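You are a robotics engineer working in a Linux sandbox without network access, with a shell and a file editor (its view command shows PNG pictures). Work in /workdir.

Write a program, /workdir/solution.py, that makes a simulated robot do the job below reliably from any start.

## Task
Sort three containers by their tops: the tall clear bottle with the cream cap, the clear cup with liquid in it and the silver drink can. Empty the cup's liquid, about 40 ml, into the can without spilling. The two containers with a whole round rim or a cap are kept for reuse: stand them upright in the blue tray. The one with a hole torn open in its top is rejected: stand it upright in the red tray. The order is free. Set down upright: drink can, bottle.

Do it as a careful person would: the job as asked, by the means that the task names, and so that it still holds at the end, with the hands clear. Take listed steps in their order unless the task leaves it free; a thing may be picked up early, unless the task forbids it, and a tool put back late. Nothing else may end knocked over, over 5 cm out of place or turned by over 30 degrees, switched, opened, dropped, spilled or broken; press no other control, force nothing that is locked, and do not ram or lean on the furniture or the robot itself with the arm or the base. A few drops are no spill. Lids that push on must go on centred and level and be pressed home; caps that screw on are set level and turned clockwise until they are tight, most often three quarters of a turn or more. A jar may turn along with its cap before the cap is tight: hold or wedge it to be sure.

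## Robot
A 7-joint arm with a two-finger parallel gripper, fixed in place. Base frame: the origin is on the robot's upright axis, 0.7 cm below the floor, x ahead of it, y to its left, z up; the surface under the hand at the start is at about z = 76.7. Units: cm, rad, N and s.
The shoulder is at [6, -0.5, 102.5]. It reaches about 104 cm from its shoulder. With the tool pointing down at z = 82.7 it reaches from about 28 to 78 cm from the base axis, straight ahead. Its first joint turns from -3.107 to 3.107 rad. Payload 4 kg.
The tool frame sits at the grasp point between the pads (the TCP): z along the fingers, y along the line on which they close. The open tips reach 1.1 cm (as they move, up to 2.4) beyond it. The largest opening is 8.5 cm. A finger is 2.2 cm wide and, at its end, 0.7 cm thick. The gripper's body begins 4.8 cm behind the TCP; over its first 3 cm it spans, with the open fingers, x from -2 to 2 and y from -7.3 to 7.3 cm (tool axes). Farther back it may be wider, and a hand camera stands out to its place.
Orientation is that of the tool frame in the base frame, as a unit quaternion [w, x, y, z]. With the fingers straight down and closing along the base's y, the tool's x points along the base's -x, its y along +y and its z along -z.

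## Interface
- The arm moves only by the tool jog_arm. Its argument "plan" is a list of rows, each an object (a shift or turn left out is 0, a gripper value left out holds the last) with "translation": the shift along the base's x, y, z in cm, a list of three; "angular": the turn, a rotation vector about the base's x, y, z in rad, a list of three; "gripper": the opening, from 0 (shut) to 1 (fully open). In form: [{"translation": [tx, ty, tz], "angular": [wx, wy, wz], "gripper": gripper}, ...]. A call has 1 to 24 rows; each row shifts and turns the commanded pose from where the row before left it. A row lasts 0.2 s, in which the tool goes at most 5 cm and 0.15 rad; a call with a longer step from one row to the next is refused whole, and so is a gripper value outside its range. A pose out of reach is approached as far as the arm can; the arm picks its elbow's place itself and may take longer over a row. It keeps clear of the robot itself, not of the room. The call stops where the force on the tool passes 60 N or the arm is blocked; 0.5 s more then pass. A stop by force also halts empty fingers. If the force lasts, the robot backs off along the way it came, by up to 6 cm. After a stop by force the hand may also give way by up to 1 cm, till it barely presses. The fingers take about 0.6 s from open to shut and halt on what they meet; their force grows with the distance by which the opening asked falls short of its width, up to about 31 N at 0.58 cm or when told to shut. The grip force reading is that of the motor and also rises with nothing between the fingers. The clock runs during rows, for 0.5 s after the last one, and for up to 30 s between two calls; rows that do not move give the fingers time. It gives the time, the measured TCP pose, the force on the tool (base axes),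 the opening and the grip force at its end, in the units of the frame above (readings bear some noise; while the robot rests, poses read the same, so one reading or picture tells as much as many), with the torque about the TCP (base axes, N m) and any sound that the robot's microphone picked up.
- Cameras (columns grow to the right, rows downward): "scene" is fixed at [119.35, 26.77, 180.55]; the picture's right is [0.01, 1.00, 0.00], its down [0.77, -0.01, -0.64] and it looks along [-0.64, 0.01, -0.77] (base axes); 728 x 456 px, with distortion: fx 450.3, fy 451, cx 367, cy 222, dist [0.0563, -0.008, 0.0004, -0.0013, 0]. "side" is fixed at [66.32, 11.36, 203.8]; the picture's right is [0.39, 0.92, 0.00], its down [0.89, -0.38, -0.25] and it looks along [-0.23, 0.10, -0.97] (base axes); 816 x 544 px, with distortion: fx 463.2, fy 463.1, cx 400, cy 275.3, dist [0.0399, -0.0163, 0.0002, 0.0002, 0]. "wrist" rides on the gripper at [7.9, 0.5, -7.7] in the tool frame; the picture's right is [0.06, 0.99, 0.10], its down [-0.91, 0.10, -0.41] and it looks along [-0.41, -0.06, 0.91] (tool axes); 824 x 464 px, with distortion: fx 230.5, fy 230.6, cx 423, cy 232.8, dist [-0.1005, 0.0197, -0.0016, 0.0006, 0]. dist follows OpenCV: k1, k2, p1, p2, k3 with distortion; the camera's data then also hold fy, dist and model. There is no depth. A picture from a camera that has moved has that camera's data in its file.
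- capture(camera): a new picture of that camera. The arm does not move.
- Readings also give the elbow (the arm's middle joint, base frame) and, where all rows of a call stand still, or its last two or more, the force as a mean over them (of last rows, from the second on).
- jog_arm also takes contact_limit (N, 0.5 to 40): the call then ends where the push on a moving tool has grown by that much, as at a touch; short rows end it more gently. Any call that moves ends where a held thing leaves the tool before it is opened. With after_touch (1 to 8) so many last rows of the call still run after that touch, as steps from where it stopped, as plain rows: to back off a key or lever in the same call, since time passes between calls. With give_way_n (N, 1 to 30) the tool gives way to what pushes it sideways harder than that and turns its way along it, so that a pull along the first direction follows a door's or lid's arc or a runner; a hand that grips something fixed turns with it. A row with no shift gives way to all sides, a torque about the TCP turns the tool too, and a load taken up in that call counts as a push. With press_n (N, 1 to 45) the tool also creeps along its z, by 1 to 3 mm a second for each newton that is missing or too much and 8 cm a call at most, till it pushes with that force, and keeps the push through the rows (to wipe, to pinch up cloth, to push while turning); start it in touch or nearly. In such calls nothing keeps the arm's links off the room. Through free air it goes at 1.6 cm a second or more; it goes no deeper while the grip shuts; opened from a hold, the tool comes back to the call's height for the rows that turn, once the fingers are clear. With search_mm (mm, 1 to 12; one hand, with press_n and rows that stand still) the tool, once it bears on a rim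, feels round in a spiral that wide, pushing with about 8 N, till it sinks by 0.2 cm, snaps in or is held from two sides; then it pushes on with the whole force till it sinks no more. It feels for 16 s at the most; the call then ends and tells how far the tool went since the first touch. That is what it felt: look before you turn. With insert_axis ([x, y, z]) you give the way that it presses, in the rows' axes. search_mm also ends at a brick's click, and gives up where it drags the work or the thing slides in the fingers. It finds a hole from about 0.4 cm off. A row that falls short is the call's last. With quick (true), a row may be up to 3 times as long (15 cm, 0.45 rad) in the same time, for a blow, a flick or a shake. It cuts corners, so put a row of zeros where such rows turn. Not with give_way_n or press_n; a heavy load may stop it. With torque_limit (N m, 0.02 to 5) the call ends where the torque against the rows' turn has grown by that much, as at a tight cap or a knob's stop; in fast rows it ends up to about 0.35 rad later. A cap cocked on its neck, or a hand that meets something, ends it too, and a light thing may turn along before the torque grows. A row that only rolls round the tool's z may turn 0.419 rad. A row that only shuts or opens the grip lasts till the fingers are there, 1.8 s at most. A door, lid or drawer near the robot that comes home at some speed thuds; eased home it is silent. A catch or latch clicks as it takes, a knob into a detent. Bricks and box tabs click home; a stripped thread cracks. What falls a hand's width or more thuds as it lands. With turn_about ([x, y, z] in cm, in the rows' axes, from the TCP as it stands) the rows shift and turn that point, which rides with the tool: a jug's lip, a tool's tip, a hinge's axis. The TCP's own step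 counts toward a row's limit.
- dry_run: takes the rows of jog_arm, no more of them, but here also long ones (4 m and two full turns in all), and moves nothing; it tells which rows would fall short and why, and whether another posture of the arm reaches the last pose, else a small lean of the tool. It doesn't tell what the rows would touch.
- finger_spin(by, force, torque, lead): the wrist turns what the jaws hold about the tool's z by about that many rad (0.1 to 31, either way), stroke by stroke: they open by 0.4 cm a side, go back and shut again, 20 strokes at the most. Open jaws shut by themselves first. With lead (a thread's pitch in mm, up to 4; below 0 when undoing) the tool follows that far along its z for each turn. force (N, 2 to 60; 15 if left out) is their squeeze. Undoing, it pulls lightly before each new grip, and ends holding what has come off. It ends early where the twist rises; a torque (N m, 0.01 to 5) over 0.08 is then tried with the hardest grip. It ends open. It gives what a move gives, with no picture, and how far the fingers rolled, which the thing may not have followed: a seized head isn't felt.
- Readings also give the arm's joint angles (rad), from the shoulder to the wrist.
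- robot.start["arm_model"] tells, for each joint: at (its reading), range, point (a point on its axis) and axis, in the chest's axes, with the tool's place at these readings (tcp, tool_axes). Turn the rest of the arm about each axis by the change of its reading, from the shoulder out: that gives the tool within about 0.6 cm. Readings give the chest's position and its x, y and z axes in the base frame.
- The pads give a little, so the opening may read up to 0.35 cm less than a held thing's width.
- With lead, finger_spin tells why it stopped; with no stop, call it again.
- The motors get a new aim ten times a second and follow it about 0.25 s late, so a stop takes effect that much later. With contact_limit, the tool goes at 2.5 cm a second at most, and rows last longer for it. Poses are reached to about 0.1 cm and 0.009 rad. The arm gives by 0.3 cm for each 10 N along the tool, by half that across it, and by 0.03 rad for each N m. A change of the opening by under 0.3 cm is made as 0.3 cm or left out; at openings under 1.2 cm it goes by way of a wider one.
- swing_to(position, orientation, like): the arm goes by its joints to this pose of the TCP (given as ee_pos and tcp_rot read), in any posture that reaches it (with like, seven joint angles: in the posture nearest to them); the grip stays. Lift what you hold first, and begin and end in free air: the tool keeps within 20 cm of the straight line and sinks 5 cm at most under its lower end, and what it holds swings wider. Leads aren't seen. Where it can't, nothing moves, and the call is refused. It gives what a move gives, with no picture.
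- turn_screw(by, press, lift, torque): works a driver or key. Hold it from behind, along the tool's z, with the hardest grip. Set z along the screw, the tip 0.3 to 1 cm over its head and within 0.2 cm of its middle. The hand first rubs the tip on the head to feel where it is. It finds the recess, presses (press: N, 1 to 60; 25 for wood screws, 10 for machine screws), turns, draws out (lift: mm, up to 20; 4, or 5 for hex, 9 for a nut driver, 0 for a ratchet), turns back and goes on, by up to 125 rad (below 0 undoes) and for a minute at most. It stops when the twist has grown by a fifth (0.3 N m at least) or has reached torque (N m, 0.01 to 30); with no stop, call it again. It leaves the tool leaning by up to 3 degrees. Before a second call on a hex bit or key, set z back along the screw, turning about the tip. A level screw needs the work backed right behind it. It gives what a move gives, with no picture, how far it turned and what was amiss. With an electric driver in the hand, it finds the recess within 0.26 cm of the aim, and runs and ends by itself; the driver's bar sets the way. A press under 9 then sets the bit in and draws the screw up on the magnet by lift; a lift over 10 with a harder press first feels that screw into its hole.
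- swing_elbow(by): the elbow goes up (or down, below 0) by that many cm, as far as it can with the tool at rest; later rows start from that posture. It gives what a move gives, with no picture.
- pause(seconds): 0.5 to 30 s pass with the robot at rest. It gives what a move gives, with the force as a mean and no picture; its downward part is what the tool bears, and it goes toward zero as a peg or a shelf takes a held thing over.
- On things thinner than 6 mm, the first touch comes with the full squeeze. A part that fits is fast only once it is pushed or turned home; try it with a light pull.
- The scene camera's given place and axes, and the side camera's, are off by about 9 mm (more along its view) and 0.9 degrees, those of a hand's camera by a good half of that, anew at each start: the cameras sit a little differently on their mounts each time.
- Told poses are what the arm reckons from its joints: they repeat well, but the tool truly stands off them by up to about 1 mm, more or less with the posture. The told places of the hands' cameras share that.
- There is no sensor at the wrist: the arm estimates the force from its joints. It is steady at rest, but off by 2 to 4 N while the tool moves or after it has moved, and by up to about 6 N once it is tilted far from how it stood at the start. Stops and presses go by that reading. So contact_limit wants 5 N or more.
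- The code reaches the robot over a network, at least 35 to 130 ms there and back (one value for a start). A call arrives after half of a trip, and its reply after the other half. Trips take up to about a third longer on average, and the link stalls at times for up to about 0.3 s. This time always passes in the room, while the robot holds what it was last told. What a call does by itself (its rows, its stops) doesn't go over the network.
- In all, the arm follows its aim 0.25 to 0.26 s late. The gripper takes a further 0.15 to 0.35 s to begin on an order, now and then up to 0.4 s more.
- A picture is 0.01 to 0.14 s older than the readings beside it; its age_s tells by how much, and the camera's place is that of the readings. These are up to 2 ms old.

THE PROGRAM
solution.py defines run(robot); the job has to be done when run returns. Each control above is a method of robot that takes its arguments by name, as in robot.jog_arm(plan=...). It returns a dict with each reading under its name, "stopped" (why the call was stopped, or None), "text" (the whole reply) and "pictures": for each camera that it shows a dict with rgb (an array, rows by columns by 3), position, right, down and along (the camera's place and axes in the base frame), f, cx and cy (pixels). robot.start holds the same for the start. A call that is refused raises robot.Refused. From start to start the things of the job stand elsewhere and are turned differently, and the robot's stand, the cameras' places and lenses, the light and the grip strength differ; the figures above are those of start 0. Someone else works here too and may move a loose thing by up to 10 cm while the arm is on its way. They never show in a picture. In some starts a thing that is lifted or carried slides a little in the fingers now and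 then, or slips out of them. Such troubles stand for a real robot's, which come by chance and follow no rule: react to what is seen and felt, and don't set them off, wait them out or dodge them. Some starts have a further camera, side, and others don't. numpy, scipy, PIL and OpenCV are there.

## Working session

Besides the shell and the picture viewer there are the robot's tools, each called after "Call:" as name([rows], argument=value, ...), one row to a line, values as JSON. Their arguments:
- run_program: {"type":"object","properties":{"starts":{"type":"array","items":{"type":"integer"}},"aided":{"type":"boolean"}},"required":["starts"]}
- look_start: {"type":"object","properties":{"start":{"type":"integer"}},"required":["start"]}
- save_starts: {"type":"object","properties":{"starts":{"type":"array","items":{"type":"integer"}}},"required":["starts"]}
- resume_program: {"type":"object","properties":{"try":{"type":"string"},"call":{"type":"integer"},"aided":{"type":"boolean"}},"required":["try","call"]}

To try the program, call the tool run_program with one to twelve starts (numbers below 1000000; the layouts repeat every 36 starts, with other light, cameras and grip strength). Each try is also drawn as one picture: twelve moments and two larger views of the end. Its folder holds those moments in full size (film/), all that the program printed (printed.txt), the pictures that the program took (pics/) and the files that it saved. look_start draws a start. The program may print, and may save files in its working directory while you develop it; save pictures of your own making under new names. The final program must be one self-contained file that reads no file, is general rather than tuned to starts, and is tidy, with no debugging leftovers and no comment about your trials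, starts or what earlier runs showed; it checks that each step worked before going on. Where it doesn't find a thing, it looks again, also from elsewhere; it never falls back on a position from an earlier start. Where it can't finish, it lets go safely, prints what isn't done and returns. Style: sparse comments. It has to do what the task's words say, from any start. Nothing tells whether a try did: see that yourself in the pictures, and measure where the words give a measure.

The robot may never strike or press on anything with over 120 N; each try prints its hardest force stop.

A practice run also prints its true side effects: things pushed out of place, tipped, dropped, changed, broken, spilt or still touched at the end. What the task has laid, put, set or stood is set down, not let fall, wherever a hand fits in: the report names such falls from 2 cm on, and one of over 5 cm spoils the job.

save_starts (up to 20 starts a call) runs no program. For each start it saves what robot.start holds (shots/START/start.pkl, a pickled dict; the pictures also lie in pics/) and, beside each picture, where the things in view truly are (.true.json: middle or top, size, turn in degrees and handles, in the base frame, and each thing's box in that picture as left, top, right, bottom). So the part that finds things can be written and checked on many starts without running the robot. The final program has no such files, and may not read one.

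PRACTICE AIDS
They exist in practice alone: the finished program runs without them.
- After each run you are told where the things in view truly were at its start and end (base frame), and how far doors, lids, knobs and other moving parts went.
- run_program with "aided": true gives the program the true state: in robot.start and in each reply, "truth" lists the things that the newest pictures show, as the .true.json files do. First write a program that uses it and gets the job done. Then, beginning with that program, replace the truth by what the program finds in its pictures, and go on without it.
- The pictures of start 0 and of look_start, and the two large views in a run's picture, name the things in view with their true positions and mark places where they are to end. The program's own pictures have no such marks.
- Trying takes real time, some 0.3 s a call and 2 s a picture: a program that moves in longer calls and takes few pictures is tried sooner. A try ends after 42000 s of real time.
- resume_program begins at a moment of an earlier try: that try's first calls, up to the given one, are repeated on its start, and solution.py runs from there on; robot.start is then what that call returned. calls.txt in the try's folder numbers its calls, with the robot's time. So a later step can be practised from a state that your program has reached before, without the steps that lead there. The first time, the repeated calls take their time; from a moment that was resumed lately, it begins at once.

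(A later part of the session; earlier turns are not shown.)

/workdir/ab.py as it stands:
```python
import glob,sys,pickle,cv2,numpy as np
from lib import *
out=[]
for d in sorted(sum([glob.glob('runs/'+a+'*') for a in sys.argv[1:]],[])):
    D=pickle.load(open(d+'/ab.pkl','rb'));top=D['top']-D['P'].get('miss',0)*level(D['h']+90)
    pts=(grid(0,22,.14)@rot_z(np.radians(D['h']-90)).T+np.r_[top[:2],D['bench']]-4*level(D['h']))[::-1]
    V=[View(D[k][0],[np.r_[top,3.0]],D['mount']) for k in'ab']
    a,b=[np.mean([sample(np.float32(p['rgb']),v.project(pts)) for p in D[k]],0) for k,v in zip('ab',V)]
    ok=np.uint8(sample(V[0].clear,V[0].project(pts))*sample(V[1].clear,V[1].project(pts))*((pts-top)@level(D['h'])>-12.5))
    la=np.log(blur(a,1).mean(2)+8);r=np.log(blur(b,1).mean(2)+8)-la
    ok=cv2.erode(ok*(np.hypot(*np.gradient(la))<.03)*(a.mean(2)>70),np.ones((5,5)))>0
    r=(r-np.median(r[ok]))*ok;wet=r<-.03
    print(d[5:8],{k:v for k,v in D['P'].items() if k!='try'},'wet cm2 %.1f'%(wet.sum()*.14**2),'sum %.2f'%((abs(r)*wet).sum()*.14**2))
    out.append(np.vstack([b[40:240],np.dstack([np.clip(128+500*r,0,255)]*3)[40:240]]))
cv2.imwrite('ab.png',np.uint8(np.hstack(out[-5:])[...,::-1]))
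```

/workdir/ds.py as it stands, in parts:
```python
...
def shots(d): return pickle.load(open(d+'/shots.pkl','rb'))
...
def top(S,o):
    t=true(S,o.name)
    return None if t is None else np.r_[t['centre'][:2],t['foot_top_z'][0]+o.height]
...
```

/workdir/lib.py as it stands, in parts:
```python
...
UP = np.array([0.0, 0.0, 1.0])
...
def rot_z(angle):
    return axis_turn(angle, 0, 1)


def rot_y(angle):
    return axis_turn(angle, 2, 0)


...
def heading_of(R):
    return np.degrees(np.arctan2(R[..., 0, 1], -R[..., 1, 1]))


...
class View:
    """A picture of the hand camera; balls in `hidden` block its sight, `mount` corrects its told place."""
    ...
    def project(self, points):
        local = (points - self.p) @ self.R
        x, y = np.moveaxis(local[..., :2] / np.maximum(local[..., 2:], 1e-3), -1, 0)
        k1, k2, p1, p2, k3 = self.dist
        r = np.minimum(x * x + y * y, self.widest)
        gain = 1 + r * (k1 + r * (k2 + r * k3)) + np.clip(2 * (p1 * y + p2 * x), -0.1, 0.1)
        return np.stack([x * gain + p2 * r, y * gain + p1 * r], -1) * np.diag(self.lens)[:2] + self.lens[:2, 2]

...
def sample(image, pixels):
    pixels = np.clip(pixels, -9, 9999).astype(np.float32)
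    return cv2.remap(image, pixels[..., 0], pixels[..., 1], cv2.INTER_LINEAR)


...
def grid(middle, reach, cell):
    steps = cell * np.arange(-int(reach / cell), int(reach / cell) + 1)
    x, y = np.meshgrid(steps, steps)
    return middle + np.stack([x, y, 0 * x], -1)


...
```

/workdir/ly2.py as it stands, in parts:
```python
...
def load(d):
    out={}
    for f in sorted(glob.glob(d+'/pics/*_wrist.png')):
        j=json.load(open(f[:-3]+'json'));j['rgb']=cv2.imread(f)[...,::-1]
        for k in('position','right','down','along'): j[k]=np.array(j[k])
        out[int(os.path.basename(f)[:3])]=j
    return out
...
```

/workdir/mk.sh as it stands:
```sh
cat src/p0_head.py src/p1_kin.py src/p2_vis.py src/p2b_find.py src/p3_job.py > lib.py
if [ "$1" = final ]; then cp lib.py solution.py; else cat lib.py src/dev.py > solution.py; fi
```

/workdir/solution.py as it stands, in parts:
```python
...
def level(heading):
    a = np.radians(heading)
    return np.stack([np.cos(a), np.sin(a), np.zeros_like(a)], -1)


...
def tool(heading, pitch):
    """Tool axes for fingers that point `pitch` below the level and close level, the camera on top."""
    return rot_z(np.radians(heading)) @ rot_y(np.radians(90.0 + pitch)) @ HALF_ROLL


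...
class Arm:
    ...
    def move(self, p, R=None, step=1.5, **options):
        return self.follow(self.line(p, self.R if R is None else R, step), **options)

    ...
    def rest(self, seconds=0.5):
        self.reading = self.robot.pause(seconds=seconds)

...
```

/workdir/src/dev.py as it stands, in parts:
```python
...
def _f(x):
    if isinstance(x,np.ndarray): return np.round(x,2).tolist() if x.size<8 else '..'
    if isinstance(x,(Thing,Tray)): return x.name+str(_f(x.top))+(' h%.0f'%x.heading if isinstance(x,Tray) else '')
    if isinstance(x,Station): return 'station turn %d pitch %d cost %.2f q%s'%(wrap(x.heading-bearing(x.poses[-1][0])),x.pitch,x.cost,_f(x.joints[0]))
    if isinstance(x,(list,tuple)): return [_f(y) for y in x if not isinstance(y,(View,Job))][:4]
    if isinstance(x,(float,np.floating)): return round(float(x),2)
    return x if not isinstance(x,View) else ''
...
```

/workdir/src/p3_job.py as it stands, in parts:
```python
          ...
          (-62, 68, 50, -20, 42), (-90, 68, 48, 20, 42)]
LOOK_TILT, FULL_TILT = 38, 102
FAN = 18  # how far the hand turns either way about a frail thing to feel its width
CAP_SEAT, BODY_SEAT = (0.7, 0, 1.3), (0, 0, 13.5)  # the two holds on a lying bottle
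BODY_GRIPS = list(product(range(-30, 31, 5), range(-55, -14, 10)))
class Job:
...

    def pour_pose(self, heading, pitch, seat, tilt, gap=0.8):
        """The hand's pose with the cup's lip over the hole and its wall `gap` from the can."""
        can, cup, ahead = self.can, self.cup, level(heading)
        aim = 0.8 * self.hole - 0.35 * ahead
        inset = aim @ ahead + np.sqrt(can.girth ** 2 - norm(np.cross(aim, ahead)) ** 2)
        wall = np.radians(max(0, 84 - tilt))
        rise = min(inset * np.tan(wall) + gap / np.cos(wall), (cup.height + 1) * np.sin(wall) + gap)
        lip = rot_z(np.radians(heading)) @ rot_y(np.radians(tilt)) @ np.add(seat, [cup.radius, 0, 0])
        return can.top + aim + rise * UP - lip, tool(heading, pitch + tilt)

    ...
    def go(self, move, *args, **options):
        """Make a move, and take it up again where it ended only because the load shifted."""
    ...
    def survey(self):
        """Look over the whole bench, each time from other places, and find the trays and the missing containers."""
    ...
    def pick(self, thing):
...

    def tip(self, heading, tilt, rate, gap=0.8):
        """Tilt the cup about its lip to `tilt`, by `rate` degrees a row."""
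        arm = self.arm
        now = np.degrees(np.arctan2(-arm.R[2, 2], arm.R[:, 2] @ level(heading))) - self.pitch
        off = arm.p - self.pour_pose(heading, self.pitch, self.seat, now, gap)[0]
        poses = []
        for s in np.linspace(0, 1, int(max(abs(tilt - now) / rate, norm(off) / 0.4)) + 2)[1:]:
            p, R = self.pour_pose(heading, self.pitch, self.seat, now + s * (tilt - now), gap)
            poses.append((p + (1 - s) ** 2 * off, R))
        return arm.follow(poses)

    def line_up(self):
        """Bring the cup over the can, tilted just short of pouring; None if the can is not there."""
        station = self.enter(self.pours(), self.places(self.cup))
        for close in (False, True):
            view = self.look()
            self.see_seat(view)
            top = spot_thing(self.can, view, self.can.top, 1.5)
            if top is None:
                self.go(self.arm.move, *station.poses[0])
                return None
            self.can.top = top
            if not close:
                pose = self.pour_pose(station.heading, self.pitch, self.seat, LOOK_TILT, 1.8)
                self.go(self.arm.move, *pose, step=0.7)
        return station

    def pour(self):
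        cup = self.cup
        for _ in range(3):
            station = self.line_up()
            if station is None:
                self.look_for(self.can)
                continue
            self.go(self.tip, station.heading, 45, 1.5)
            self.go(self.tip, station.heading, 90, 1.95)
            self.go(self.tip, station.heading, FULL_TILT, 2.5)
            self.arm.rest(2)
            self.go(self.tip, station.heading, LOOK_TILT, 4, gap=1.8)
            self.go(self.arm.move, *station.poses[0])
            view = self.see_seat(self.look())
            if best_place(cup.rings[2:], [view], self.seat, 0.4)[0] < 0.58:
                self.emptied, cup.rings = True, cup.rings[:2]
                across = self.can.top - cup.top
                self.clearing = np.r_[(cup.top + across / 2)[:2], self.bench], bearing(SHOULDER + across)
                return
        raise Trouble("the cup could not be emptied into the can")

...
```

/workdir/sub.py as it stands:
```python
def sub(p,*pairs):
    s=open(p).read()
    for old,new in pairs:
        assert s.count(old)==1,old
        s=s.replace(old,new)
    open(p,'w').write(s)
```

View /workdir/ab.png

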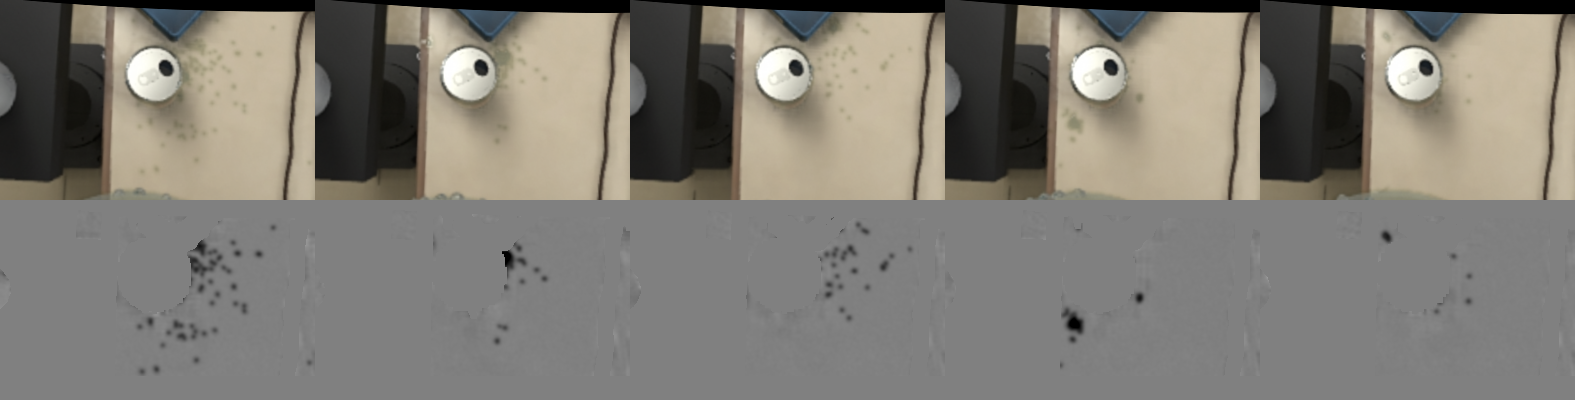

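```bash
cd /workdir && cat > clr.py <<'E'
import glob,re,pickle,sys,numpy as np
from lib import *
E=[]
for d in sorted(sum([glob.glob('runs/'+a+'*') for a in sys.argv[1:]],[])):
    try: L=open(d+'/log.txt').read().split('\n');idx=[i for i,l in enumerate(L) if 'capture line_up' in l and 'tilt 3' in l]
    except: continue
    if not idx: continue
    i=idx[0];n=int(L[i].split()[0]);s=[s for s in pickle.load(open(d+'/shots.pkl','rb')) if s['n']==n][0]
    get=lambda k:np.array(eval([l for l in L[i:i+6] if k in l][0].split('-> ')[1]))
    try: seat,can=get('find_seat'),get('spot_thing')
    except: continue
    T={t['name']:t for t in s['truth']};w,x,y,z=s['state']['tcp_rot'];R=Rotation.from_quat([x,y,z,w]).as_matrix();h=heading_of(R)
    M=rot_z(np.radians(h))@rot_y(np.radians(38))
    if 'empty drink can' not in T: continue
    es=M.T@(np.array(T['alcohol dipping cup']['centre'])-s['state']['ee_pos'])+3.02*UP-seat
    ec=rot_z(np.radians(h)).T@(np.array(T['empty drink can']['centre'])+7.3*UP-can)
    E.append(np.r_[es,ec,[(rot_y(np.radians(t))@es-ec)@[np.sin(np.radians(84-t)),0,np.cos(np.radians(84-t))] for t in(50,84)]])
E=np.array(E);np.set_printoptions(precision=2,suppress=True);print(len(E),'seat xyz, can xyz, clearance err at 50, 84');print(E.mean(0),E.std(0),E.min(0),E.max(0),sep='\n')
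E
python3 clr.py 02 03 04; python3 - <<'E'
import pickle,glob,cv2,numpy as np
from lib import *
o=[]
for r in('062','072'):
    D=pickle.load(open(glob.glob(f'runs/{r}*/ab.pkl')[0],'rb'))
    for k in'ab': o.append(sample(D[k][0]['rgb'],View(D[k][0],[],D['mount']).project(grid(D['top'],3.3,.025))))
cv2.imwrite('tv.png',np.hstack(o)[...,::-1])
E
```

```text
36 seat xyz, can xyz, clearance err at 50, 84
[ 0.07  0.09 -0.08  0.01  0.02 -0.04 -0.07 -0.03]
[0.09 0.05 0.06 0.13 0.08 0.09 0.09 0.11]
[-0.35 -0.02 -0.28 -0.3  -0.11 -0.24 -0.26 -0.26]
[0.18 0.15 0.05 0.19 0.2  0.14 0.13 0.42]
```

View /workdir/tv.png

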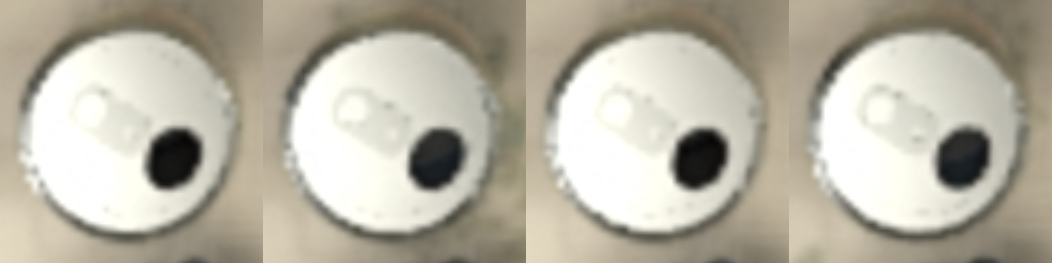

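```bash
cd /workdir && python3 - <<'E'
from sub import sub
sub('src/p3_job.py',
("LOOK_TILT, FULL_TILT = 38, 102\n","LOOK_TILT, FULL_TILT = 38, 102\nLOOK_GAP, POUR_GAP = 1.8, 0.5\n"),
("def pour_pose(self, heading, pitch, seat, tilt, gap=0.8):","def pour_pose(self, heading, pitch, seat, tilt, gap=POUR_GAP):"),
("with the cup's lip over the hole and its wall","with the cup's lip just short of the hole and its wall"),
("aim = 0.8 * self.hole - 0.35 * ahead","aim = 0.35 * self.hole - 0.8 * ahead  # the stream carries forward, and would splash on the rim"),
("def tip(self, heading, tilt, rate, gap=0.8):","def tip(self, heading, tilt, rate, gap=POUR_GAP):"),
("LOOK_TILT, 1.8)","LOOK_TILT, LOOK_GAP)"),
("""            self.go(self.tip, station.heading, 90, 1.95)
            self.go(self.tip, station.heading, FULL_TILT, 2.5)
""","""            self.go(self.tip, station.heading, FULL_TILT, 3.5)
"""),
("LOOK_TILT, 4, gap=1.8)","LOOK_TILT, 4, LOOK_GAP)"))
E
cat > src/exp12.py <<'E'


def _job_run(job):
    arm,robot=job.arm,job.robot;job.survey();job.pick(job.cup);S={}
    def shot():
        st=S['st'];h=st.heading;arm.move(*st.poses[0]);arm.move(S['top']-8*level(h)+22*UP,tool(h,job.pitch+15));arm.rest(1)
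        o=[robot.capture(camera='wrist')['pictures']['wrist'] for _ in range(2)];arm.move(*st.poses[0]);return o
    enter=job.enter
    def en(*a):
        S['st']=st=enter(*a);S['top']=job.can.top.copy();S.setdefault('a',shot());return st
    job.enter=en;job.pour();h=S['st'].heading
    print('hole',_f(np.array([job.hole@level(h),job.hole@level(h+90)])))
    _pk.dump(dict(a=S['a'],b=shot(),P={},top=job.can.top,h=h,mount=job.mount,bench=job.bench),open('ab.pkl','wb'))
Job.run=_job_run
E
sh mk.sh && cat src/exp12.py >> solution.py; python3 plantest.py | grep -c "NO"; sed -i 's/out\[-5:\]/out[-6:]/;s/d\[5:8\]/d[5:]/' ab.py
```

```text
0
```

Call:
run_program(starts=[567490,398959,821896,361437,800096,419545], aided=true)

```text
start 567490: the program ran to its end; ended at 270 s after 116 calls; force stops 0; side effects: rinse cup is still touched; picture: runs/073_start567490/film.png
truly, at the start (base frame, cm): alcohol dipping cup middle [31.4, -5.2, 79.3], turned 116.0 degrees; empty drink can middle [43.5, 2.1, 83.5], turned -165.0 degrees; blue sorting tray middle [29.5, 18.4, 78.2], turned -12.0 degrees; red sorting tray middle [32.8, 67.2, 78.2], turned 16.0 degrees; alcohol bottle middle [84.3, 25.7, 85.8], turned -150.0 degrees; grey heating plate plug middle [53.1, 22.3, 79.4], turned 6.0 degrees; grey USB plug middle [60.8, 23.1, 83.5], turned 6.0 degrees; power strip switch middle [57.1, 22.7, 79.1], turned to -11.0 degrees (shut -11.0, open 11.0); white phone charger middle [60.8, 23.1, 80.5], turned 6.0 degrees; white charging lead middle [60.6, 14.2, 80.4]; yellow power strip middle [58.6, 22.9, 77.6], turned 6.0 degrees; black iron plug middle [64.4, 23.5, 79.4], turned 6.0 degrees
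truly, at the end (base frame, cm): alcohol dipping cup middle [41.9, -11.3, 101.0], turned 121.0 degrees; empty drink can middle [43.5, 2.1, 83.5], turned -165.0 degrees; blue sorting tray middle [29.5, 18.4, 78.2], turned -12.0 degrees; red sorting tray middle [32.8, 67.2, 78.2], turned 16.0 degrees; alcohol bottle middle [84.3, 25.7, 85.8], turned -150.0 degrees; grey heating plate cord middle [56.1, -3.9, 77.0]; brown power strip cord middle [55.4, -21.7, 76.8]; blue test phone middle [63.9, -6.4, 76.6], turned 96.0 degrees; heating plate switch middle [62.2, -28.4, 81.1], turned to -11.0 degrees (shut -11.0, open 11.0); white charging plug middle [63.1, 1.3, 76.6], turned 93.0 degrees; white charging lead middle [60.6, 14.2, 80.4]; clear screw pot middle [70.5, -2.3, 77.7], turned -84.0 degrees; white cleaning dish middle [72.5, -12.1, 78.0], turned -84.0 degrees; grey heating plate plug middle [53.1, 22.3, 79.4], turned 6.0 degrees; grey USB plug middle [60.8, 23.1, 83.5], turned 6.0 degrees; screen heating plate middle [68.5, -35.6, 79.1], turned -84.0 degrees
truly, parts that move: power strip switch turns from -11 (shut) to 11 (open) degrees: -11 at the start, -11 to -11 on the way, -11 at the end; heating plate switch turns from -11 (shut) to 11 (open) degrees: -11 at the start, -11 to -11 on the way, -11 at the end; tweezer leaf turns from 0 (shut) to 4 (open) degrees: -0 at the start, -0 to -0 on the way, -0 at the end; pliers handle turns from 0 (shut) to 32 (open) degrees: 0.1 at the start, 0.1 to 0.1 on the way, 0.1 at the end; soldering iron switch turns from -11 (shut) to 11 (open) degrees: -11 at the start, -11 to -11 on the way, -11 at the end; parts scale tare button slides from 0 (shut) to 2 (open) mm: -0 at the start, -0 to -0 on the way, -0 at the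 end
hole [1.16, 0.44]

start 398959: the program ran to its end; ended at 269 s after 114 calls; force stops 0; side effects: rinse cup is still touched; picture: runs/073_start398959/film.png
truly, at the start (base frame, cm): alcohol dipping cup middle [35.1, -18.7, 78.7], turned -179.0 degrees; empty drink can middle [26.9, -0.8, 82.9], turned -108.0 degrees; blue sorting tray middle [36.8, 39.3, 77.6], turned 10.0 degrees; red sorting tray middle [33.2, 66.9, 77.6], turned -99.0 degrees; alcohol bottle middle [83.9, 13.3, 85.2], turned -159.0 degrees; grey heating plate cord middle [51.4, -11.4, 76.4]; white charging lead middle [59.3, 5.9, 79.8]; grey heating plate plug middle [52.6, 14.9, 78.8], turned -3.0 degrees; grey USB plug middle [60.4, 14.5, 82.9], turned -3.0 degrees; white charging plug middle [59.1, -7.4, 76.0], turned 84.0 degrees
truly, at the end (base frame, cm): alcohol dipping cup middle [24.0, -14.0, 100.9], turned -153.0 degrees; empty drink can middle [26.9, -0.8, 82.9], turned -108.0 degrees; blue sorting tray middle [36.8, 39.3, 77.6], turned 10.0 degrees; red sorting tray middle [33.2, 66.9, 77.6], turned -99.0 degrees; alcohol bottle middle [83.9, 13.3, 85.2], turned -159.0 degrees; grey heating plate cord middle [51.4, -11.4, 76.4]; brown power strip cord middle [47.6, -29.0, 76.2]; heating plate switch middle [53.5, -36.6, 80.5], turned to -11.0 degrees (shut -11.0, open 11.0); blue test phone middle [58.7, -15.2, 76.0], turned 87.0 degrees; white charging plug middle [59.1, -7.4, 76.0], turned 84.0 degrees
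truly, parts that move: heating plate switch turns from -11 (shut) to 11 (open) degrees: -11 at the start, -11 to -11 on the way, -11 at the end; power strip switch turns from -11 (shut) to 11 (open) degrees: -11 at the start, -11 to -11 on the way, -11 at the end; pliers handle turns from 0 (shut) to 32 (open) degrees: -0 at the start, -0 to -0 on the way, -0 at the end; tweezer leaf turns from 0 (shut) to 4 (open) degrees: -0 at the start, -0 to -0 on the way, -0 at the end; soldering iron switch turns from -11 (shut) to 11 (open) degrees: -11 at the start, -11 to -11 on the way, -11 at the end; parts scale tare button slides from 0 (shut) to 2 (open) mm: -0 at the start, -0 to -0 on the way, -0 at the end
hole [0.17, 1.2]

start 821896: the program ran to its end; ended at 266 s after 116 calls; force stops 0; side effects: rinse cup is still touched; picture: runs/073_start821896/film.png
truly, at the start (base frame, cm): alcohol dipping cup middle [34.9, -6.0, 79.0], turned 163.0 degrees; empty drink can middle [36.2, 7.2, 83.3], turned 109.0 degrees; blue sorting tray middle [36.6, 26.4, 78.0], turned 173.0 degrees; red sorting tray middle [30.4, 64.1, 78.0], turned -71.0 degrees; alcohol bottle middle [81.5, 16.4, 85.6], turned -153.0 degrees
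truly, at the end (base frame, cm): alcohol dipping cup middle [39.3, -5.8, 100.7], turned -172.0 degrees; empty drink can middle [36.2, 7.2, 83.3], turned 109.0 degrees; blue sorting tray middle [36.6, 26.4, 78.0], turned 173.0 degrees; red sorting tray middle [30.4, 64.1, 78.0], turned -71.0 degrees; alcohol bottle middle [81.5, 16.4, 85.6], turned -153.0 degrees; grey heating plate cord middle [52.0, -11.9, 76.7]; white charging lead middle [57.3, 6.1, 80.1]; grey heating plate plug middle [50.1, 14.5, 79.1], turned 3.0 degrees; white charging plug middle [59.3, -7.0, 76.4], turned 90.0 degrees; grey USB plug middle [57.9, 14.9, 83.3], turned 3.0 degrees; blue test phone middle [59.7, -14.8, 76.4], turned 93.0 degrees; power strip switch middle [54.2, 14.7, 78.9], turned to -11.0 degrees (shut -11.0, open 11.0); white phone charger middle [57.9, 14.9, 80.2], turned 3.0 degrees; yellow power strip middle [55.7, 14.8, 77.4], turned 3.0 degrees; brown power strip cord middle [48.8, -29.9, 76.6]; clear screw pot middle [66.5, -10.9, 77.4], turned -87.0 degrees
truly, parts that move: heating plate switch turns from -11 (shut) to 11 (open) degrees: -11 at the start, -11 to -11 on the way, -11 at the end; power strip switch turns from -11 (shut) to 11 (open) degrees: -11 at the start, -11 to -11 on the way, -11 at the end; pliers handle turns from 0 (shut) to 32 (open) degrees: -0 at the start, -0 to -0 on the way, -0 at the end; tweezer leaf turns from 0 (shut) to 4 (open) degrees: -0 at the start, -0 to -0 on the way, -0 at the end; soldering iron switch turns from -11 (shut) to 11 (open) degrees: -11 at the start, -11 to -11 on the way, -11 at the end
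hole [0.12, -1.32]

start 361437: the program ran to its end; ended at 275 s after 115 calls; force stops 0; side effects: rinse cup is still touched; picture: runs/073_start361437/film.png
truly, at the start (base frame, cm): alcohol dipping cup middle [27.5, -0.3, 78.6], turned -142.0 degrees; empty drink can middle [40.7, 6.2, 82.9], turned -42.0 degrees; blue sorting tray middle [29.1, 31.7, 77.6], turned 13.0 degrees; red sorting tray middle [25.4, 69.1, 77.6], turned 121.0 degrees; alcohol bottle middle [82.0, 24.0, 85.2], turned -151.0 degrees; grey USB plug middle [58.5, 21.6, 82.9], turned 5.0 degrees; grey heating plate plug middle [50.8, 20.9, 78.8], turned 5.0 degrees; white phone charger middle [58.5, 21.6, 79.9], turned 5.0 degrees; power strip switch middle [54.9, 21.3, 78.5], turned to -11.0 degrees (shut -11.0, open 11.0); white charging lead middle [58.3, 12.8, 79.7]; yellow power strip middle [56.3, 21.4, 77.0], turned 5.0 degrees; black iron plug middle [62.1, 22.0, 78.8], turned 5.0 degrees
truly, at the end (base frame, cm): alcohol dipping cup middle [40.7, -7.3, 100.4], turned -151.0 degrees; empty drink can middle [40.7, 6.2, 82.9], turned -42.0 degrees; blue sorting tray middle [29.1, 31.7, 77.6], turned 13.0 degrees; red sorting tray middle [25.4, 69.1, 77.6], turned 121.0 degrees; alcohol bottle middle [82.0, 24.0, 85.2], turned -151.0 degrees; grey heating plate cord middle [53.6, -5.3, 76.4]; brown power strip cord middle [51.6, -23.4, 76.2]; blue test phone middle [61.4, -7.9, 76.0], turned 95.0 degrees; white charging plug middle [60.7, -0.2, 76.0], turned 92.0 degrees; white charging lead middle [58.3, 12.8, 79.7]; heating plate switch middle [59.5, -29.9, 80.5], turned to -11.0 degrees (shut -11.0, open 11.0); grey heating plate plug middle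 [50.8, 20.9, 78.8], turned 5.0 degrees; clear screw pot middle [68.0, -3.8, 77.0], turned -85.0 degrees; grey USB plug middle [58.5, 21.6, 82.9], turned 5.0 degrees; white cleaning dish middle [69.9, -13.7, 77.4], turned -85.0 degrees; power strip switch middle [54.9, 21.3, 78.5], turned to -11.0 degrees (shut -11.0, open 11.0)
truly, parts that move: power strip switch turns from -11 (shut) to 11 (open) degrees: -11 at the start, -11 to -11 on the way, -11 at the end; heating plate switch turns from -11 (shut) to 11 (open) degrees: -11 at the start, -11 to -11 on the way, -11 at the end; tweezer leaf turns from 0 (shut) to 4 (open) degrees: -0 at the start, -0 to -0 on the way, -0 at the end; pliers handle turns from 0 (shut) to 32 (open) degrees: -0 at the start, -0 to -0 on the way, -0 at the end; soldering iron switch turns from -11 (shut) to 11 (open) degrees: -11 at the start, -11 to -11 on the way, -11 at the end; parts scale tare button slides from 0 (shut) to 2 (open) mm: -0 at the start, -0 to -0 on the way, -0 at the end
hole [-1.02, 0.78]

start 800096: the program ran to its end; ended at 268 s after 114 calls; force stops 0; side effects: rinse cup is still touched; picture: runs/073_start800096/film.png
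truly, at the start (base frame, cm): alcohol dipping cup middle [16.6, -31.0, 78.9], turned -111.0 degrees; empty drink can middle [35.7, -28.0, 83.2], turned 15.0 degrees; blue sorting tray middle [54.2, -20.3, 77.9], turned -130.0 degrees; red sorting tray middle [68.1, 5.7, 77.9], turned 170.0 degrees; alcohol bottle middle [68.3, -59.8, 85.5], turned 154.0 degrees; grey heating plate cord middle [28.0, -53.3, 76.6]
truly, at the end (base frame, cm): alcohol dipping cup middle [24.9, -36.2, 100.9], turned -86.0 degrees; empty drink can middle [35.7, -28.0, 83.2], turned 15.0 degrees; blue sorting tray middle [54.2, -20.3, 77.9], turned -130.0 degrees; red sorting tray middle [68.1, 5.7, 77.9], turned 170.0 degrees; alcohol bottle middle [68.3, -59.8, 85.5], turned 154.0 degrees; grey heating plate cord middle [28.0, -53.3, 76.6]; grey heating plate plug middle [47.8, -36.0, 79.0], turned -50.0 degrees; white charging lead middle [45.5, -46.8, 80.0]; grey USB plug middle [52.9, -41.9, 83.1], turned -50.0 degrees; power strip switch middle [50.5, -39.1, 78.8], turned to -11.0 degrees (shut -11.0, open 11.0); white charging plug middle [36.2, -56.2, 76.3], turned 37.0 degrees; white phone charger middle [52.9, -41.9, 80.1], turned -50.0 degrees; yellow power strip middle [51.5, -40.2, 77.3], turned -50.0 degrees; blue test phone middle [30.3, -61.2, 76.3], turned 40.0 degrees; black iron plug middle [55.2, -44.7, 79.0], turned -50.0 degrees; brown power strip cord middle [11.1, -61.0, 76.5]
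truly, parts that move: heating plate switch turns from -11 (shut) to 11 (open) degrees: -11 at the start, -11 to -11 on the way, -11 at the end; power strip switch turns from -11 (shut) to 11 (open) degrees: -11 at the start, -11 to -11 on the way, -11 at the end; pliers handle turns from 0 (shut) to 32 (open) degrees: -0 at the start, -0 to -0 on the way, -0 at the end; tweezer leaf turns from 0 (shut) to 4 (open) degrees: -0 at the start, -0 to -0 on the way, -0 at the end; soldering iron switch turns from -11 (shut) to 11 (open) degrees: -11 at the start, -11 to -11 on the way, -11 at the end
hole [-0.5, -1.27]

start 419545: the program ran to its end; ended at 265 s after 116 calls; force stops 0; side effects: rinse cup is still touched; picture: runs/073_start419545/film.png
truly, at the start (base frame, cm): alcohol dipping cup middle [33.8, -10.6, 79.8], turned -61.0 degrees; empty drink can middle [31.4, 10.3, 84.1], turned -31.0 degrees; blue sorting tray middle [39.1, 28.9, 78.8], turned 179.0 degrees; red sorting tray middle [27.2, 62.6, 78.8], turned -125.0 degrees; alcohol bottle middle [81.9, 17.2, 86.4], turned -157.0 degrees
truly, at the end (base frame, cm): alcohol dipping cup middle [31.9, -3.1, 101.5], turned -38.0 degrees; empty drink can middle [31.4, 10.3, 84.1], turned -31.0 degrees; blue sorting tray middle [39.1, 28.9, 78.8], turned 179.0 degrees; red sorting tray middle [27.2, 62.6, 78.8], turned -125.0 degrees; alcohol bottle middle [81.9, 17.2, 86.4], turned -157.0 degrees; grey heating plate cord middle [50.3, -8.8, 77.6]; white charging lead middle [56.9, 8.7, 80.9]; grey heating plate plug middle [50.5, 17.6, 80.0], turned -1.0 degrees; white charging plug middle [57.9, -4.5, 77.2], turned 86.0 degrees; blue test phone middle [57.8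, -12.2, 77.2], turned 89.0 degrees; grey USB plug middle [58.3, 17.5, 84.1], turned -1.0 degrees; power strip switch middle [54.6, 17.5, 79.7], turned to -11.0 degrees (shut -11.0, open 11.0); brown power strip cord middle [48.2, -26.4, 77.4]; white phone charger middle [58.3, 17.5, 81.1], turned -1.0 degrees; yellow power strip middle [56.1, 17.5, 78.2], turned -1.0 degrees; clear screw pot middle [64.8, -8.9, 78.2], turned -91.0 degrees
truly, parts that move: power strip switch turns from -11 (shut) to 11 (open) degrees: -11 at the start, -11 to -11 on the way, -11 at the end; heating plate switch turns from -11 (shut) to 11 (open) degrees: -11 at the start, -11 to -11 on the way, -11 at the end; pliers handle turns from 0 (shut) to 32 (open) degrees: -0 at the start, -0 to -0 on the way, -0 at the end; tweezer leaf turns from 0 (shut) to 4 (open) degrees: -0 at the start, -0 to -0 on the way, -0 at the end; mouse wheel turns from -1440 (shut) to 1440 (open) degrees: 0 at the start, 0 to 0 on the way, 0 at the end; right mouse button turns from 0 (shut) to 1 (open) degrees: -0 at the start, -0 to -0 on the way, -0 at the end; soldering iron switch turns from -11 (shut) to 11 (open) degrees: -11 at the start, -11 to -11 on the way, -11 at the end; parts scale tare button slides from 0 (shut) to 2 (open) mm: -0 at the start, -0 to -0 on the way, -0 at the end
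hole [-0.99, 0.76]
```

```bash
cd /workdir && python3 ab.py 073
```

```text
073_start361437 {} wet cm2 65.2 sum 2.98
073_start398959 {} wet cm2 39.3 sum 1.91
073_start419545 {} wet cm2 15.5 sum 0.86
073_start567490 {} wet cm2 81.2 sum 4.07
073_start800096 {} wet cm2 7.9 sum 0.42
073_start821896 {} wet cm2 3.8 sum 0.15
```

View /workdir/ab.png

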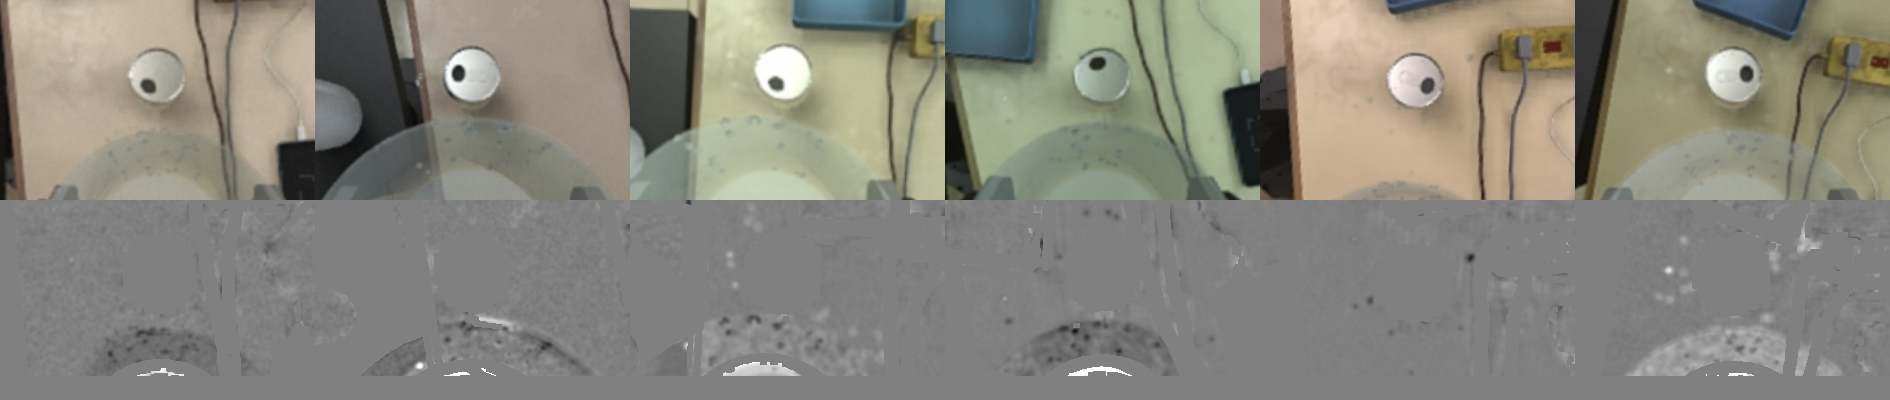

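```bash
cd /workdir && sh mk.sh final && cp solution.py final_v74.py && rm -rf src_bak74 && cp -r src src_bak74 && awk 'length>120{print NR": "length}' solution.py; grep -c "open(\|truth\|pickle\|SPY" solution.py; python3 - <<'E'
import random,glob
used={int(d.split('start')[1]) for d in glob.glob('runs/*')}
o=[]
while len(o)<16:
    n=random.SystemRandom().randrange(1000,999999)
    if n not in used and n%36 not in [x%36 for x in o]: o.append(n)
print(o)
E
```

```text
0
[526565, 989836, 655719, 465489, 816219, 598281, 387470, 580812, 531270, 967546, 403455, 235699, 921290, 579625, 909080, 339268]
```

Call:
run_program(starts=[526565,989836,655719,465489,816219,598281])

```text
start 526565: the program ran to its end; ended at 620 s after 336 calls; force stops 0; side effects: none; picture: runs/074_start526565/film.png
truly, at the start (base frame, cm): alcohol dipping cup middle [46.0, -4.9, 79.3], turned 119.0 degrees; empty drink can middle [30.4, 4.7, 83.5], turned -161.0 degrees; blue sorting tray middle [38.7, 39.0, 78.2], turned 89.0 degrees; red sorting tray middle [31.6, 60.7, 78.2], turned -162.0 degrees; alcohol bottle middle [87.4, 23.3, 85.8], turned -154.0 degrees; grey heating plate cord middle [57.5, -4.6, 77.0]; brown power strip cord middle [54.4, -22.5, 76.9]; blue test phone middle [65.1, -7.6, 76.6], turned 92.0 degrees; white charging plug middle [64.8, 0.2, 76.6], turned 89.0 degrees; white charging lead middle [63.0, 13.3, 80.4]; heating plate switch middle [62.0, -29.4, 81.1], turned to -11.0 degrees (shut -11.0, open 11.0); grey heating plate plug middle [56.0, 21.8, 79.4], turned 2.0 degrees; grey USB plug middle [63.8, 22.1, 83.5], turned 2.0 degrees; clear screw pot middle [72.0, -3.8, 77.7], turned -88.0 degrees; white cleaning dish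 middle [73.3, -13.8, 78.0], turned -88.0 degrees
truly, at the end (base frame, cm): alcohol dipping cup middle [43.1, 39.2, 79.7], turned -158.0 degrees; empty drink can middle [31.5, 60.9, 83.9], turned -64.0 degrees; blue sorting tray middle [38.7, 39.0, 78.2], turned 89.0 degrees; red sorting tray middle [31.6, 60.7, 78.2], turned -162.0 degrees; alcohol bottle middle [33.9, 38.9, 85.0], turned -105.0 degrees; bottle cap middle [33.9, 38.9, 93.3], turned -105.0 degrees; grey heating plate plug middle [56.0, 21.8, 79.4], turned 2.0 degrees; grey USB plug middle [63.8, 22.1, 83.5], turned 2.0 degrees; power strip switch middle [60.1, 21.9, 79.1], turned to -11.0 degrees (shut -11.0, open 11.0); white phone charger middle [63.8, 22.1, 80.5], turned 2.0 degrees; yellow power strip middle [61.6, 22.0, 77.6], turned 2.0 degrees; white charging lead middle [63.0, 13.3, 80.4]; black iron plug middle [67.4, 22.2, 79.4], turned 2.0 degrees
truly, parts that move: heating plate switch turns from -11 (shut) to 11 (open) degrees: -11 at the start, -11 to -11 on the way, -11 at the end; power strip switch turns from -11 (shut) to 11 (open) degrees: -11 at the start, -11 to -11 on the way, -11 at the end; tweezer leaf turns from 0 (shut) to 4 (open) degrees: -0 at the start, -0 to -0 on the way, -0 at the end; pliers handle turns from 0 (shut) to 32 (open) degrees: -0 at the start, -0 to -0 on the way, -0 at the end; soldering iron switch turns from -11 (shut) to 11 (open) degrees: -11 at the start, -11 to -11 on the way, -11 at the end; parts scale tare button slides from 0 (shut) to 2 (open) mm: -0 at the start, -0 to -0 on the way, -0 at the end

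start 989836: the program ran to its end; ended at 566 s after 323 calls; force stops 0; side effects: none; picture: runs/074_start989836/film.png
truly, at the start (base frame, cm): alcohol dipping cup middle [34.9, -6.0, 79.0], turned 163.0 degrees; empty drink can middle [36.2, 7.2, 83.3], turned 109.0 degrees; blue sorting tray middle [36.6, 26.4, 78.0], turned 173.0 degrees; red sorting tray middle [30.4, 64.1, 78.0], turned -71.0 degrees; alcohol bottle middle [81.5, 16.4, 85.6], turned -153.0 degrees; grey heating plate cord middle [52.0, -11.9, 76.7]; brown power strip cord middle [48.8, -29.9, 76.6]; blue test phone middle [59.7, -14.8, 76.4], turned 93.0 degrees; white charging plug middle [59.3, -7.0, 76.4], turned 90.0 degrees; heating plate switch middle [57.0, -36.6, 80.9], turned to -11.0 degrees (shut -11.0, open 11.0); white charging lead middle [57.3, 6.1, 80.1]; clear screw pot middle [66.5, -10.9, 77.4], turned -87.0 degrees; white cleaning dish middle [68.0, -20.8, 77.8], turned -87.0 degrees; grey USB plug middle [57.9, 14.9, 83.3], turned 3.0 degrees; grey heating plate plug middle [50.1, 14.5, 79.1], turned 3.0 degrees
truly, at the end (base frame, cm): alcohol dipping cup middle [37.0, 31.1, 79.4], turned -172.0 degrees; empty drink can middle [30.3, 64.2, 83.7], turned 155.0 degrees; blue sorting tray middle [36.6, 26.4, 78.0], turned 173.0 degrees; red sorting tray middle [30.4, 64.1, 78.0], turned -71.0 degrees; alcohol bottle middle [36.0, 21.8, 84.8], turned -109.0 degrees; bottle cap middle [36.0, 21.8, 93.0], turned -109.0 degrees; grey heating plate plug middle [50.1, 14.5, 79.1], turned 3.0 degrees; grey USB plug middle [57.9, 14.9, 83.3], turned 3.0 degrees; power strip switch middle [54.2, 14.7, 78.9], turned to -11.0 degrees (shut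 -11.0, open 11.0); white phone charger middle [57.9, 14.9, 80.2], turned 3.0 degrees; yellow power strip middle [55.7, 14.8, 77.4], turned 3.0 degrees; white charging lead middle [57.3, 6.1, 80.1]; black iron plug middle [61.5, 15.1, 79.1], turned 3.0 degrees; white tablet frame middle [67.0, 36.2, 77.5], turned -103.0 degrees
truly, parts that move: heating plate switch turns from -11 (shut) to 11 (open) degrees: -11 at the start, -11 to -11 on the way, -11 at the end; power strip switch turns from -11 (shut) to 11 (open) degrees: -11 at the start, -11 to -11 on the way, -11 at the end; pliers handle turns from 0 (shut) to 32 (open) degrees: -0 at the start, -0 to -0 on the way, -0 at the end; tweezer leaf turns from 0 (shut) to 4 (open) degrees: -0 at the start, -0 to -0 on the way, -0 at the end; soldering iron switch turns from -11 (shut) to 11 (open) degrees: -11 at the start, -11 to -11 on the way, -11 at the end; parts scale tare button slides from 0 (shut) to 2 (open) mm: -0 at the start, -0 to -0 on the way, -0 at the end

start 655719: the program ran to its end; ended at 602 s after 334 calls; force stops 0; side effects: none; picture: runs/074_start655719/film.png
truly, at the start (base frame, cm): alcohol dipping cup middle [44.4, -3.7, 78.1], turned -173.0 degrees; empty drink can middle [26.8, 14.5, 82.4], turned -76.0 degrees; blue sorting tray middle [39.3, 34.2, 77.1], turned 111.0 degrees; red sorting tray middle [30.2, 58.7, 77.1], turned 137.0 degrees; alcohol bottle middle [84.7, 22.1, 84.7], turned -154.0 degrees
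truly, at the end (base frame, cm): alcohol dipping cup middle [34.9, 32.6, 78.5], turned -111.0 degrees; empty drink can middle [30.1, 58.6, 82.8], turned 3.0 degrees; blue sorting tray middle [39.3, 34.2, 77.1], turned 111.0 degrees; red sorting tray middle [30.2, 58.7, 77.1], turned 137.0 degrees; alcohol bottle middle [43.4, 35.9, 83.9], turned -136.0 degrees; bottle cap middle [43.4, 35.9, 92.1], turned -136.0 degrees; grey heating plate plug middle [53.3, 21.0, 78.2], turned 2.0 degrees; grey USB plug middle [61.1, 21.2, 82.4], turned 2.0 degrees; power strip switch middle [57.4, 21.1, 78.0], turned to -11.0 degrees (shut -11.0, open 11.0); white phone charger middle [61.1, 21.2, 79.3], turned 2.0 degrees; beige rag middle [57.9, 61.7, 75.1], its own corners [[51.1, 67.9, 75.2], [49.9, 58.1, 75.2], [64.6, 55.7, 75.1], [65.7, 65.4, 75.2]], 100% lying open; yellow power strip middle [58.9, 21.2, 76.5], turned 2.0 degrees; black iron plug middle [64.7, 21.3, 78.2], turned 2.0 degrees
truly, parts that move: heating plate switch turns from -11 (shut) to 11 (open) degrees: -11 at the start, -11 to -11 on the way, -11 at the end; power strip switch turns from -11 (shut) to 11 (open) degrees: -11 at the start, -11 to -11 on the way, -11 at the end; tweezer leaf turns from 0 (shut) to 4 (open) degrees: -0 at the start, -0 to -0 on the way, -0 at the end; pliers handle turns from 0 (shut) to 32 (open) degrees: 0 at the start, 0 to 0 on the way, 0 at the end; soldering iron switch turns from -11 (shut) to 11 (open) degrees: -11 at the start, -11 to -11 on the way, -11 at the end; parts scale tare button slides from 0 (shut) to 2 (open) mm: -0 at the start, -0 to -0 on the way, -0 at the end

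start 465489: the program ran to its end; ended at 608 s after 337 calls; force stops 0; side effects: none; picture: runs/074_start465489/film.png
truly, at the start (base frame, cm): alcohol dipping cup middle [40.9, 1.6, 78.6], turned -39.0 degrees; empty drink can middle [37.1, 9.5, 82.8], turned 113.0 degrees; blue sorting tray middle [39.8, 25.8, 77.5], turned 92.0 degrees; red sorting tray middle [32.6, 54.6, 77.5], turned -57.0 degrees; alcohol bottle middle [86.3, 20.1, 85.1], turned -153.0 degrees
truly, at the end (base frame, cm): alcohol dipping cup middle [44.7, 26.0, 79.0], turned -134.0 degrees; empty drink can middle [32.6, 54.5, 83.2], turned -171.0 degrees; blue sorting tray middle [39.8, 25.8, 77.5], turned 92.0 degrees; red sorting tray middle [32.6, 54.6, 77.5], turned -57.0 degrees; alcohol bottle middle [35.1, 25.7, 84.3], turned -166.0 degrees; bottle cap middle [35.1, 25.7, 92.6], turned -166.0 degrees; grey heating plate plug middle [54.9, 18.2, 78.7], turned 3.0 degrees; grey USB plug middle [62.7, 18.6, 82.8], turned 3.0 degrees; power strip switch middle [59.0, 18.4, 78.4], turned to -11.0 degrees (shut -11.0, open 11.0); white phone charger middle [62.7, 18.6, 79.8], turned 3.0 degrees; yellow power strip middle [60.5, 18.5, 76.9], turned 3.0 degrees; white tablet frame middle [70.1, 37.1, 77.0], turned -90.0 degrees; black iron plug middle [66.3, 18.8, 78.7], turned 3.0 degrees; beige rag middle [58.6, 58.9, 75.6], its own corners [[51.6, 65.0, 75.6], [50.7, 55.2, 75.6], [65.4, 53.1, 75.6], [66.3, 62.9, 75.7]], 100% lying open; white charging lead middle [62.1, 9.8, 79.7]; dark green phone board middle [75.0, 19.0, 76.8], turned -87.0 degrees
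truly, parts that move: heating plate switch turns from -11 (shut) to 11 (open) degrees: -11 at the start, -11 to -11 on the way, -11 at the end; power strip switch turns from -11 (shut) to 11 (open) degrees: -11 at the start, -11 to -11 on the way, -11 at the end; pliers handle turns from 0 (shut) to 32 (open) degrees: -0 at the start, -0 to -0 on the way, -0 at the end; tweezer leaf turns from 0 (shut) to 4 (open) degrees: -0 at the start, -0 to -0 on the way, -0 at the end; soldering iron switch turns from -11 (shut) to 11 (open) degrees: -11 at the start, -11 to -11 on the way, -11 at the end; parts scale tare button slides from 0 (shut) to 2 (open) mm: -0 at the start, -0 to -0 on the way, -0 at the end

start 816219: the program ran to its end; ended at 1831 s after 858 calls; force stops 0; side effects: none; picture: runs/074_start816219/film.png
truly, at the start (base frame, cm): alcohol dipping cup middle [34.9, -9.6, 79.9], turned 88.0 degrees; empty drink can middle [44.8, -5.8, 84.2], turned 22.0 degrees; blue sorting tray middle [49.8, 32.3, 78.9], turned 64.0 degrees; red sorting tray middle [41.3, 64.3, 78.9], turned 86.0 degrees; alcohol bottle middle [89.5, 9.0, 86.5], turned -162.0 degrees; grey heating plate plug middle [58.2, 11.9, 80.1], turned -6.0 degrees; white charging lead middle [64.0, 2.3, 81.1]; grey USB plug middle [66.0, 11.1, 84.2], turned -6.0 degrees; grey heating plate cord middle [56.0, -14.4, 77.7]; power strip switch middle [62.3, 11.5, 79.8], turned to -11.0 degrees (shut -11.0, open 11.0); white phone charger middle [66.0, 11.1, 81.2], turned -6.0 degrees; yellow power strip middle [63.8, 11.3, 78.3], turned -6.0 degrees
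truly, at the end (base frame, cm): alcohol dipping cup middle [45.5, 34.3, 80.3], turned 143.0 degrees; empty drink can middle [41.1, 64.1, 84.6], turned 80.0 degrees; blue sorting tray middle [49.8, 32.3, 78.9], turned 64.0 degrees; red sorting tray middle [41.3, 64.3, 78.9], turned 86.0 degrees; alcohol bottle middle [53.9, 30.2, 85.7], turned -56.0 degrees; bottle cap middle [53.9, 30.2, 93.9], turned -55.0 degrees; grey heating plate plug middle [57.7, 12.0, 80.1], turned -6.0 degrees; power strip switch middle [61.8, 11.5, 79.8], turned to -11.0 degrees (shut -11.0, open 11.0); grey USB plug middle [65.5, 11.1, 84.2], turned -6.0 degrees; white phone charger middle [65.5, 11.1, 81.2], turned -6.0 degrees; yellow power strip middle [63.3, 11.4, 78.3], turned -6.0 degrees; black iron plug middle [69.1, 10.7, 80.1], turned -6.0 degrees; white charging lead middle [63.8, 2.4, 81.1]
truly, parts that move: power strip switch turns from -11 (shut) to 11 (open) degrees: -11 at the start, -11 to -11 on the way, -11 at the end; heating plate switch turns from -11 (shut) to 11 (open) degrees: -11 at the start, -11 to -11 on the way, -11 at the end; pliers handle turns from 0 (shut) to 32 (open) degrees: 0 at the start, 0 to 0 on the way, 0 at the end; tweezer leaf turns from 0 (shut) to 4 (open) degrees: -0 at the start, -0 to -0 on the way, -0 at the end; soldering iron switch turns from -11 (shut) to 11 (open) degrees: -11 at the start, -11 to -11 on the way, -11 at the end; parts scale tare button slides from 0 (shut) to 2 (open) mm: -0 at the start, -0 to -0 on the way, -0 at the end
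Trouble: the bottle slipped out of the fingers.
Trouble: the bottle is no longer where it stood.
Trouble: the bottle slipped out of the fingers.
Trouble: the bottle is no longer where it stood.
Trouble: the bottle is no longer where it stood.
Trouble: the bottle was not found, standing or lying.

start 598281: the program ran to its end; ended at 576 s after 323 calls; force stops 0; side effects: none; picture: runs/074_start598281/film.png
truly, at the start (base frame, cm): alcohol dipping cup middle [27.5, -0.3, 78.6], turned -142.0 degrees; empty drink can middle [40.7, 6.2, 82.9], turned -42.0 degrees; blue sorting tray middle [29.1, 31.7, 77.6], turned 13.0 degrees; red sorting tray middle [25.4, 69.1, 77.6], turned 121.0 degrees; alcohol bottle middle [82.0, 24.0, 85.2], turned -151.0 degrees; grey heating plate cord middle [53.6, -5.3, 76.4]; brown power strip cord middle [51.6, -23.4, 76.2]; blue test phone middle [61.4, -7.9, 76.0], turned 95.0 degrees; white charging plug middle [60.7, -0.2, 76.0], turned 92.0 degrees; heating plate switch middle [59.5, -29.9, 80.5], turned to -11.0 degrees (shut -11.0, open 11.0); white charging lead middle [58.3, 12.8, 79.7]; clear screw pot middle [68.0, -3.8, 77.0], turned -85.0 degrees; white cleaning dish middle [69.9, -13.7, 77.4], turned -85.0 degrees; grey USB plug middle [58.5, 21.6, 82.9], turned 5.0 degrees; grey heating plate plug middle [50.8, 20.9, 78.8], turned 5.0 degrees
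truly, at the end (base frame, cm): alcohol dipping cup middle [28.1, 36.1, 79.0], turned -104.0 degrees; empty drink can middle [25.4, 69.3, 83.3], turned -6.0 degrees; blue sorting tray middle [29.1, 31.8, 77.6], turned 13.0 degrees; red sorting tray middle [25.4, 69.1, 77.6], turned 121.0 degrees; alcohol bottle middle [30.3, 27.2, 84.4], turned -91.0 degrees; bottle cap middle [30.3, 27.2, 92.6], turned -90.0 degrees; grey heating plate plug middle [50.8, 20.9, 78.8], turned 5.0 degrees; power strip switch middle [54.9, 21.3, 78.5], turned to -11.0 degrees (shut -11.0, open 11.0); grey USB plug middle [58.5, 21.6, 82.9], turned 5.0 degrees; white phone charger middle [58.5, 21.6, 79.9], turned 5.0 degrees; yellow power strip middle [56.3, 21.4, 77.0], turned 5.0 degrees; white charging lead middle [58.3, 12.8, 79.7]; black iron plug middle [62.1, 22.0, 78.8], turned 5.0 degrees
truly, parts that move: heating plate switch turns from -11 (shut) to 11 (open) degrees: -11 at the start, -11 to -11 on the way, -11 at the end; power strip switch turns from -11 (shut) to 11 (open) degrees: -11 at the start, -11 to -11 on the way, -11 at the end; tweezer leaf turns from 0 (shut) to 4 (open) degrees: -0 at the start, -0 to -0 on the way, -0 at the end; pliers handle turns from 0 (shut) to 32 (open) degrees: -0 at the start, -0 to -0 on the way, -0 at the end; soldering iron switch turns from -11 (shut) to 11 (open) degrees: -11 at the start, -11 to -11 on the way, -11 at the end; parts scale tare button slides from 0 (shut) to 2 (open) mm: -0 at the start, -0 to -0 on the way, -0 at the end
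```

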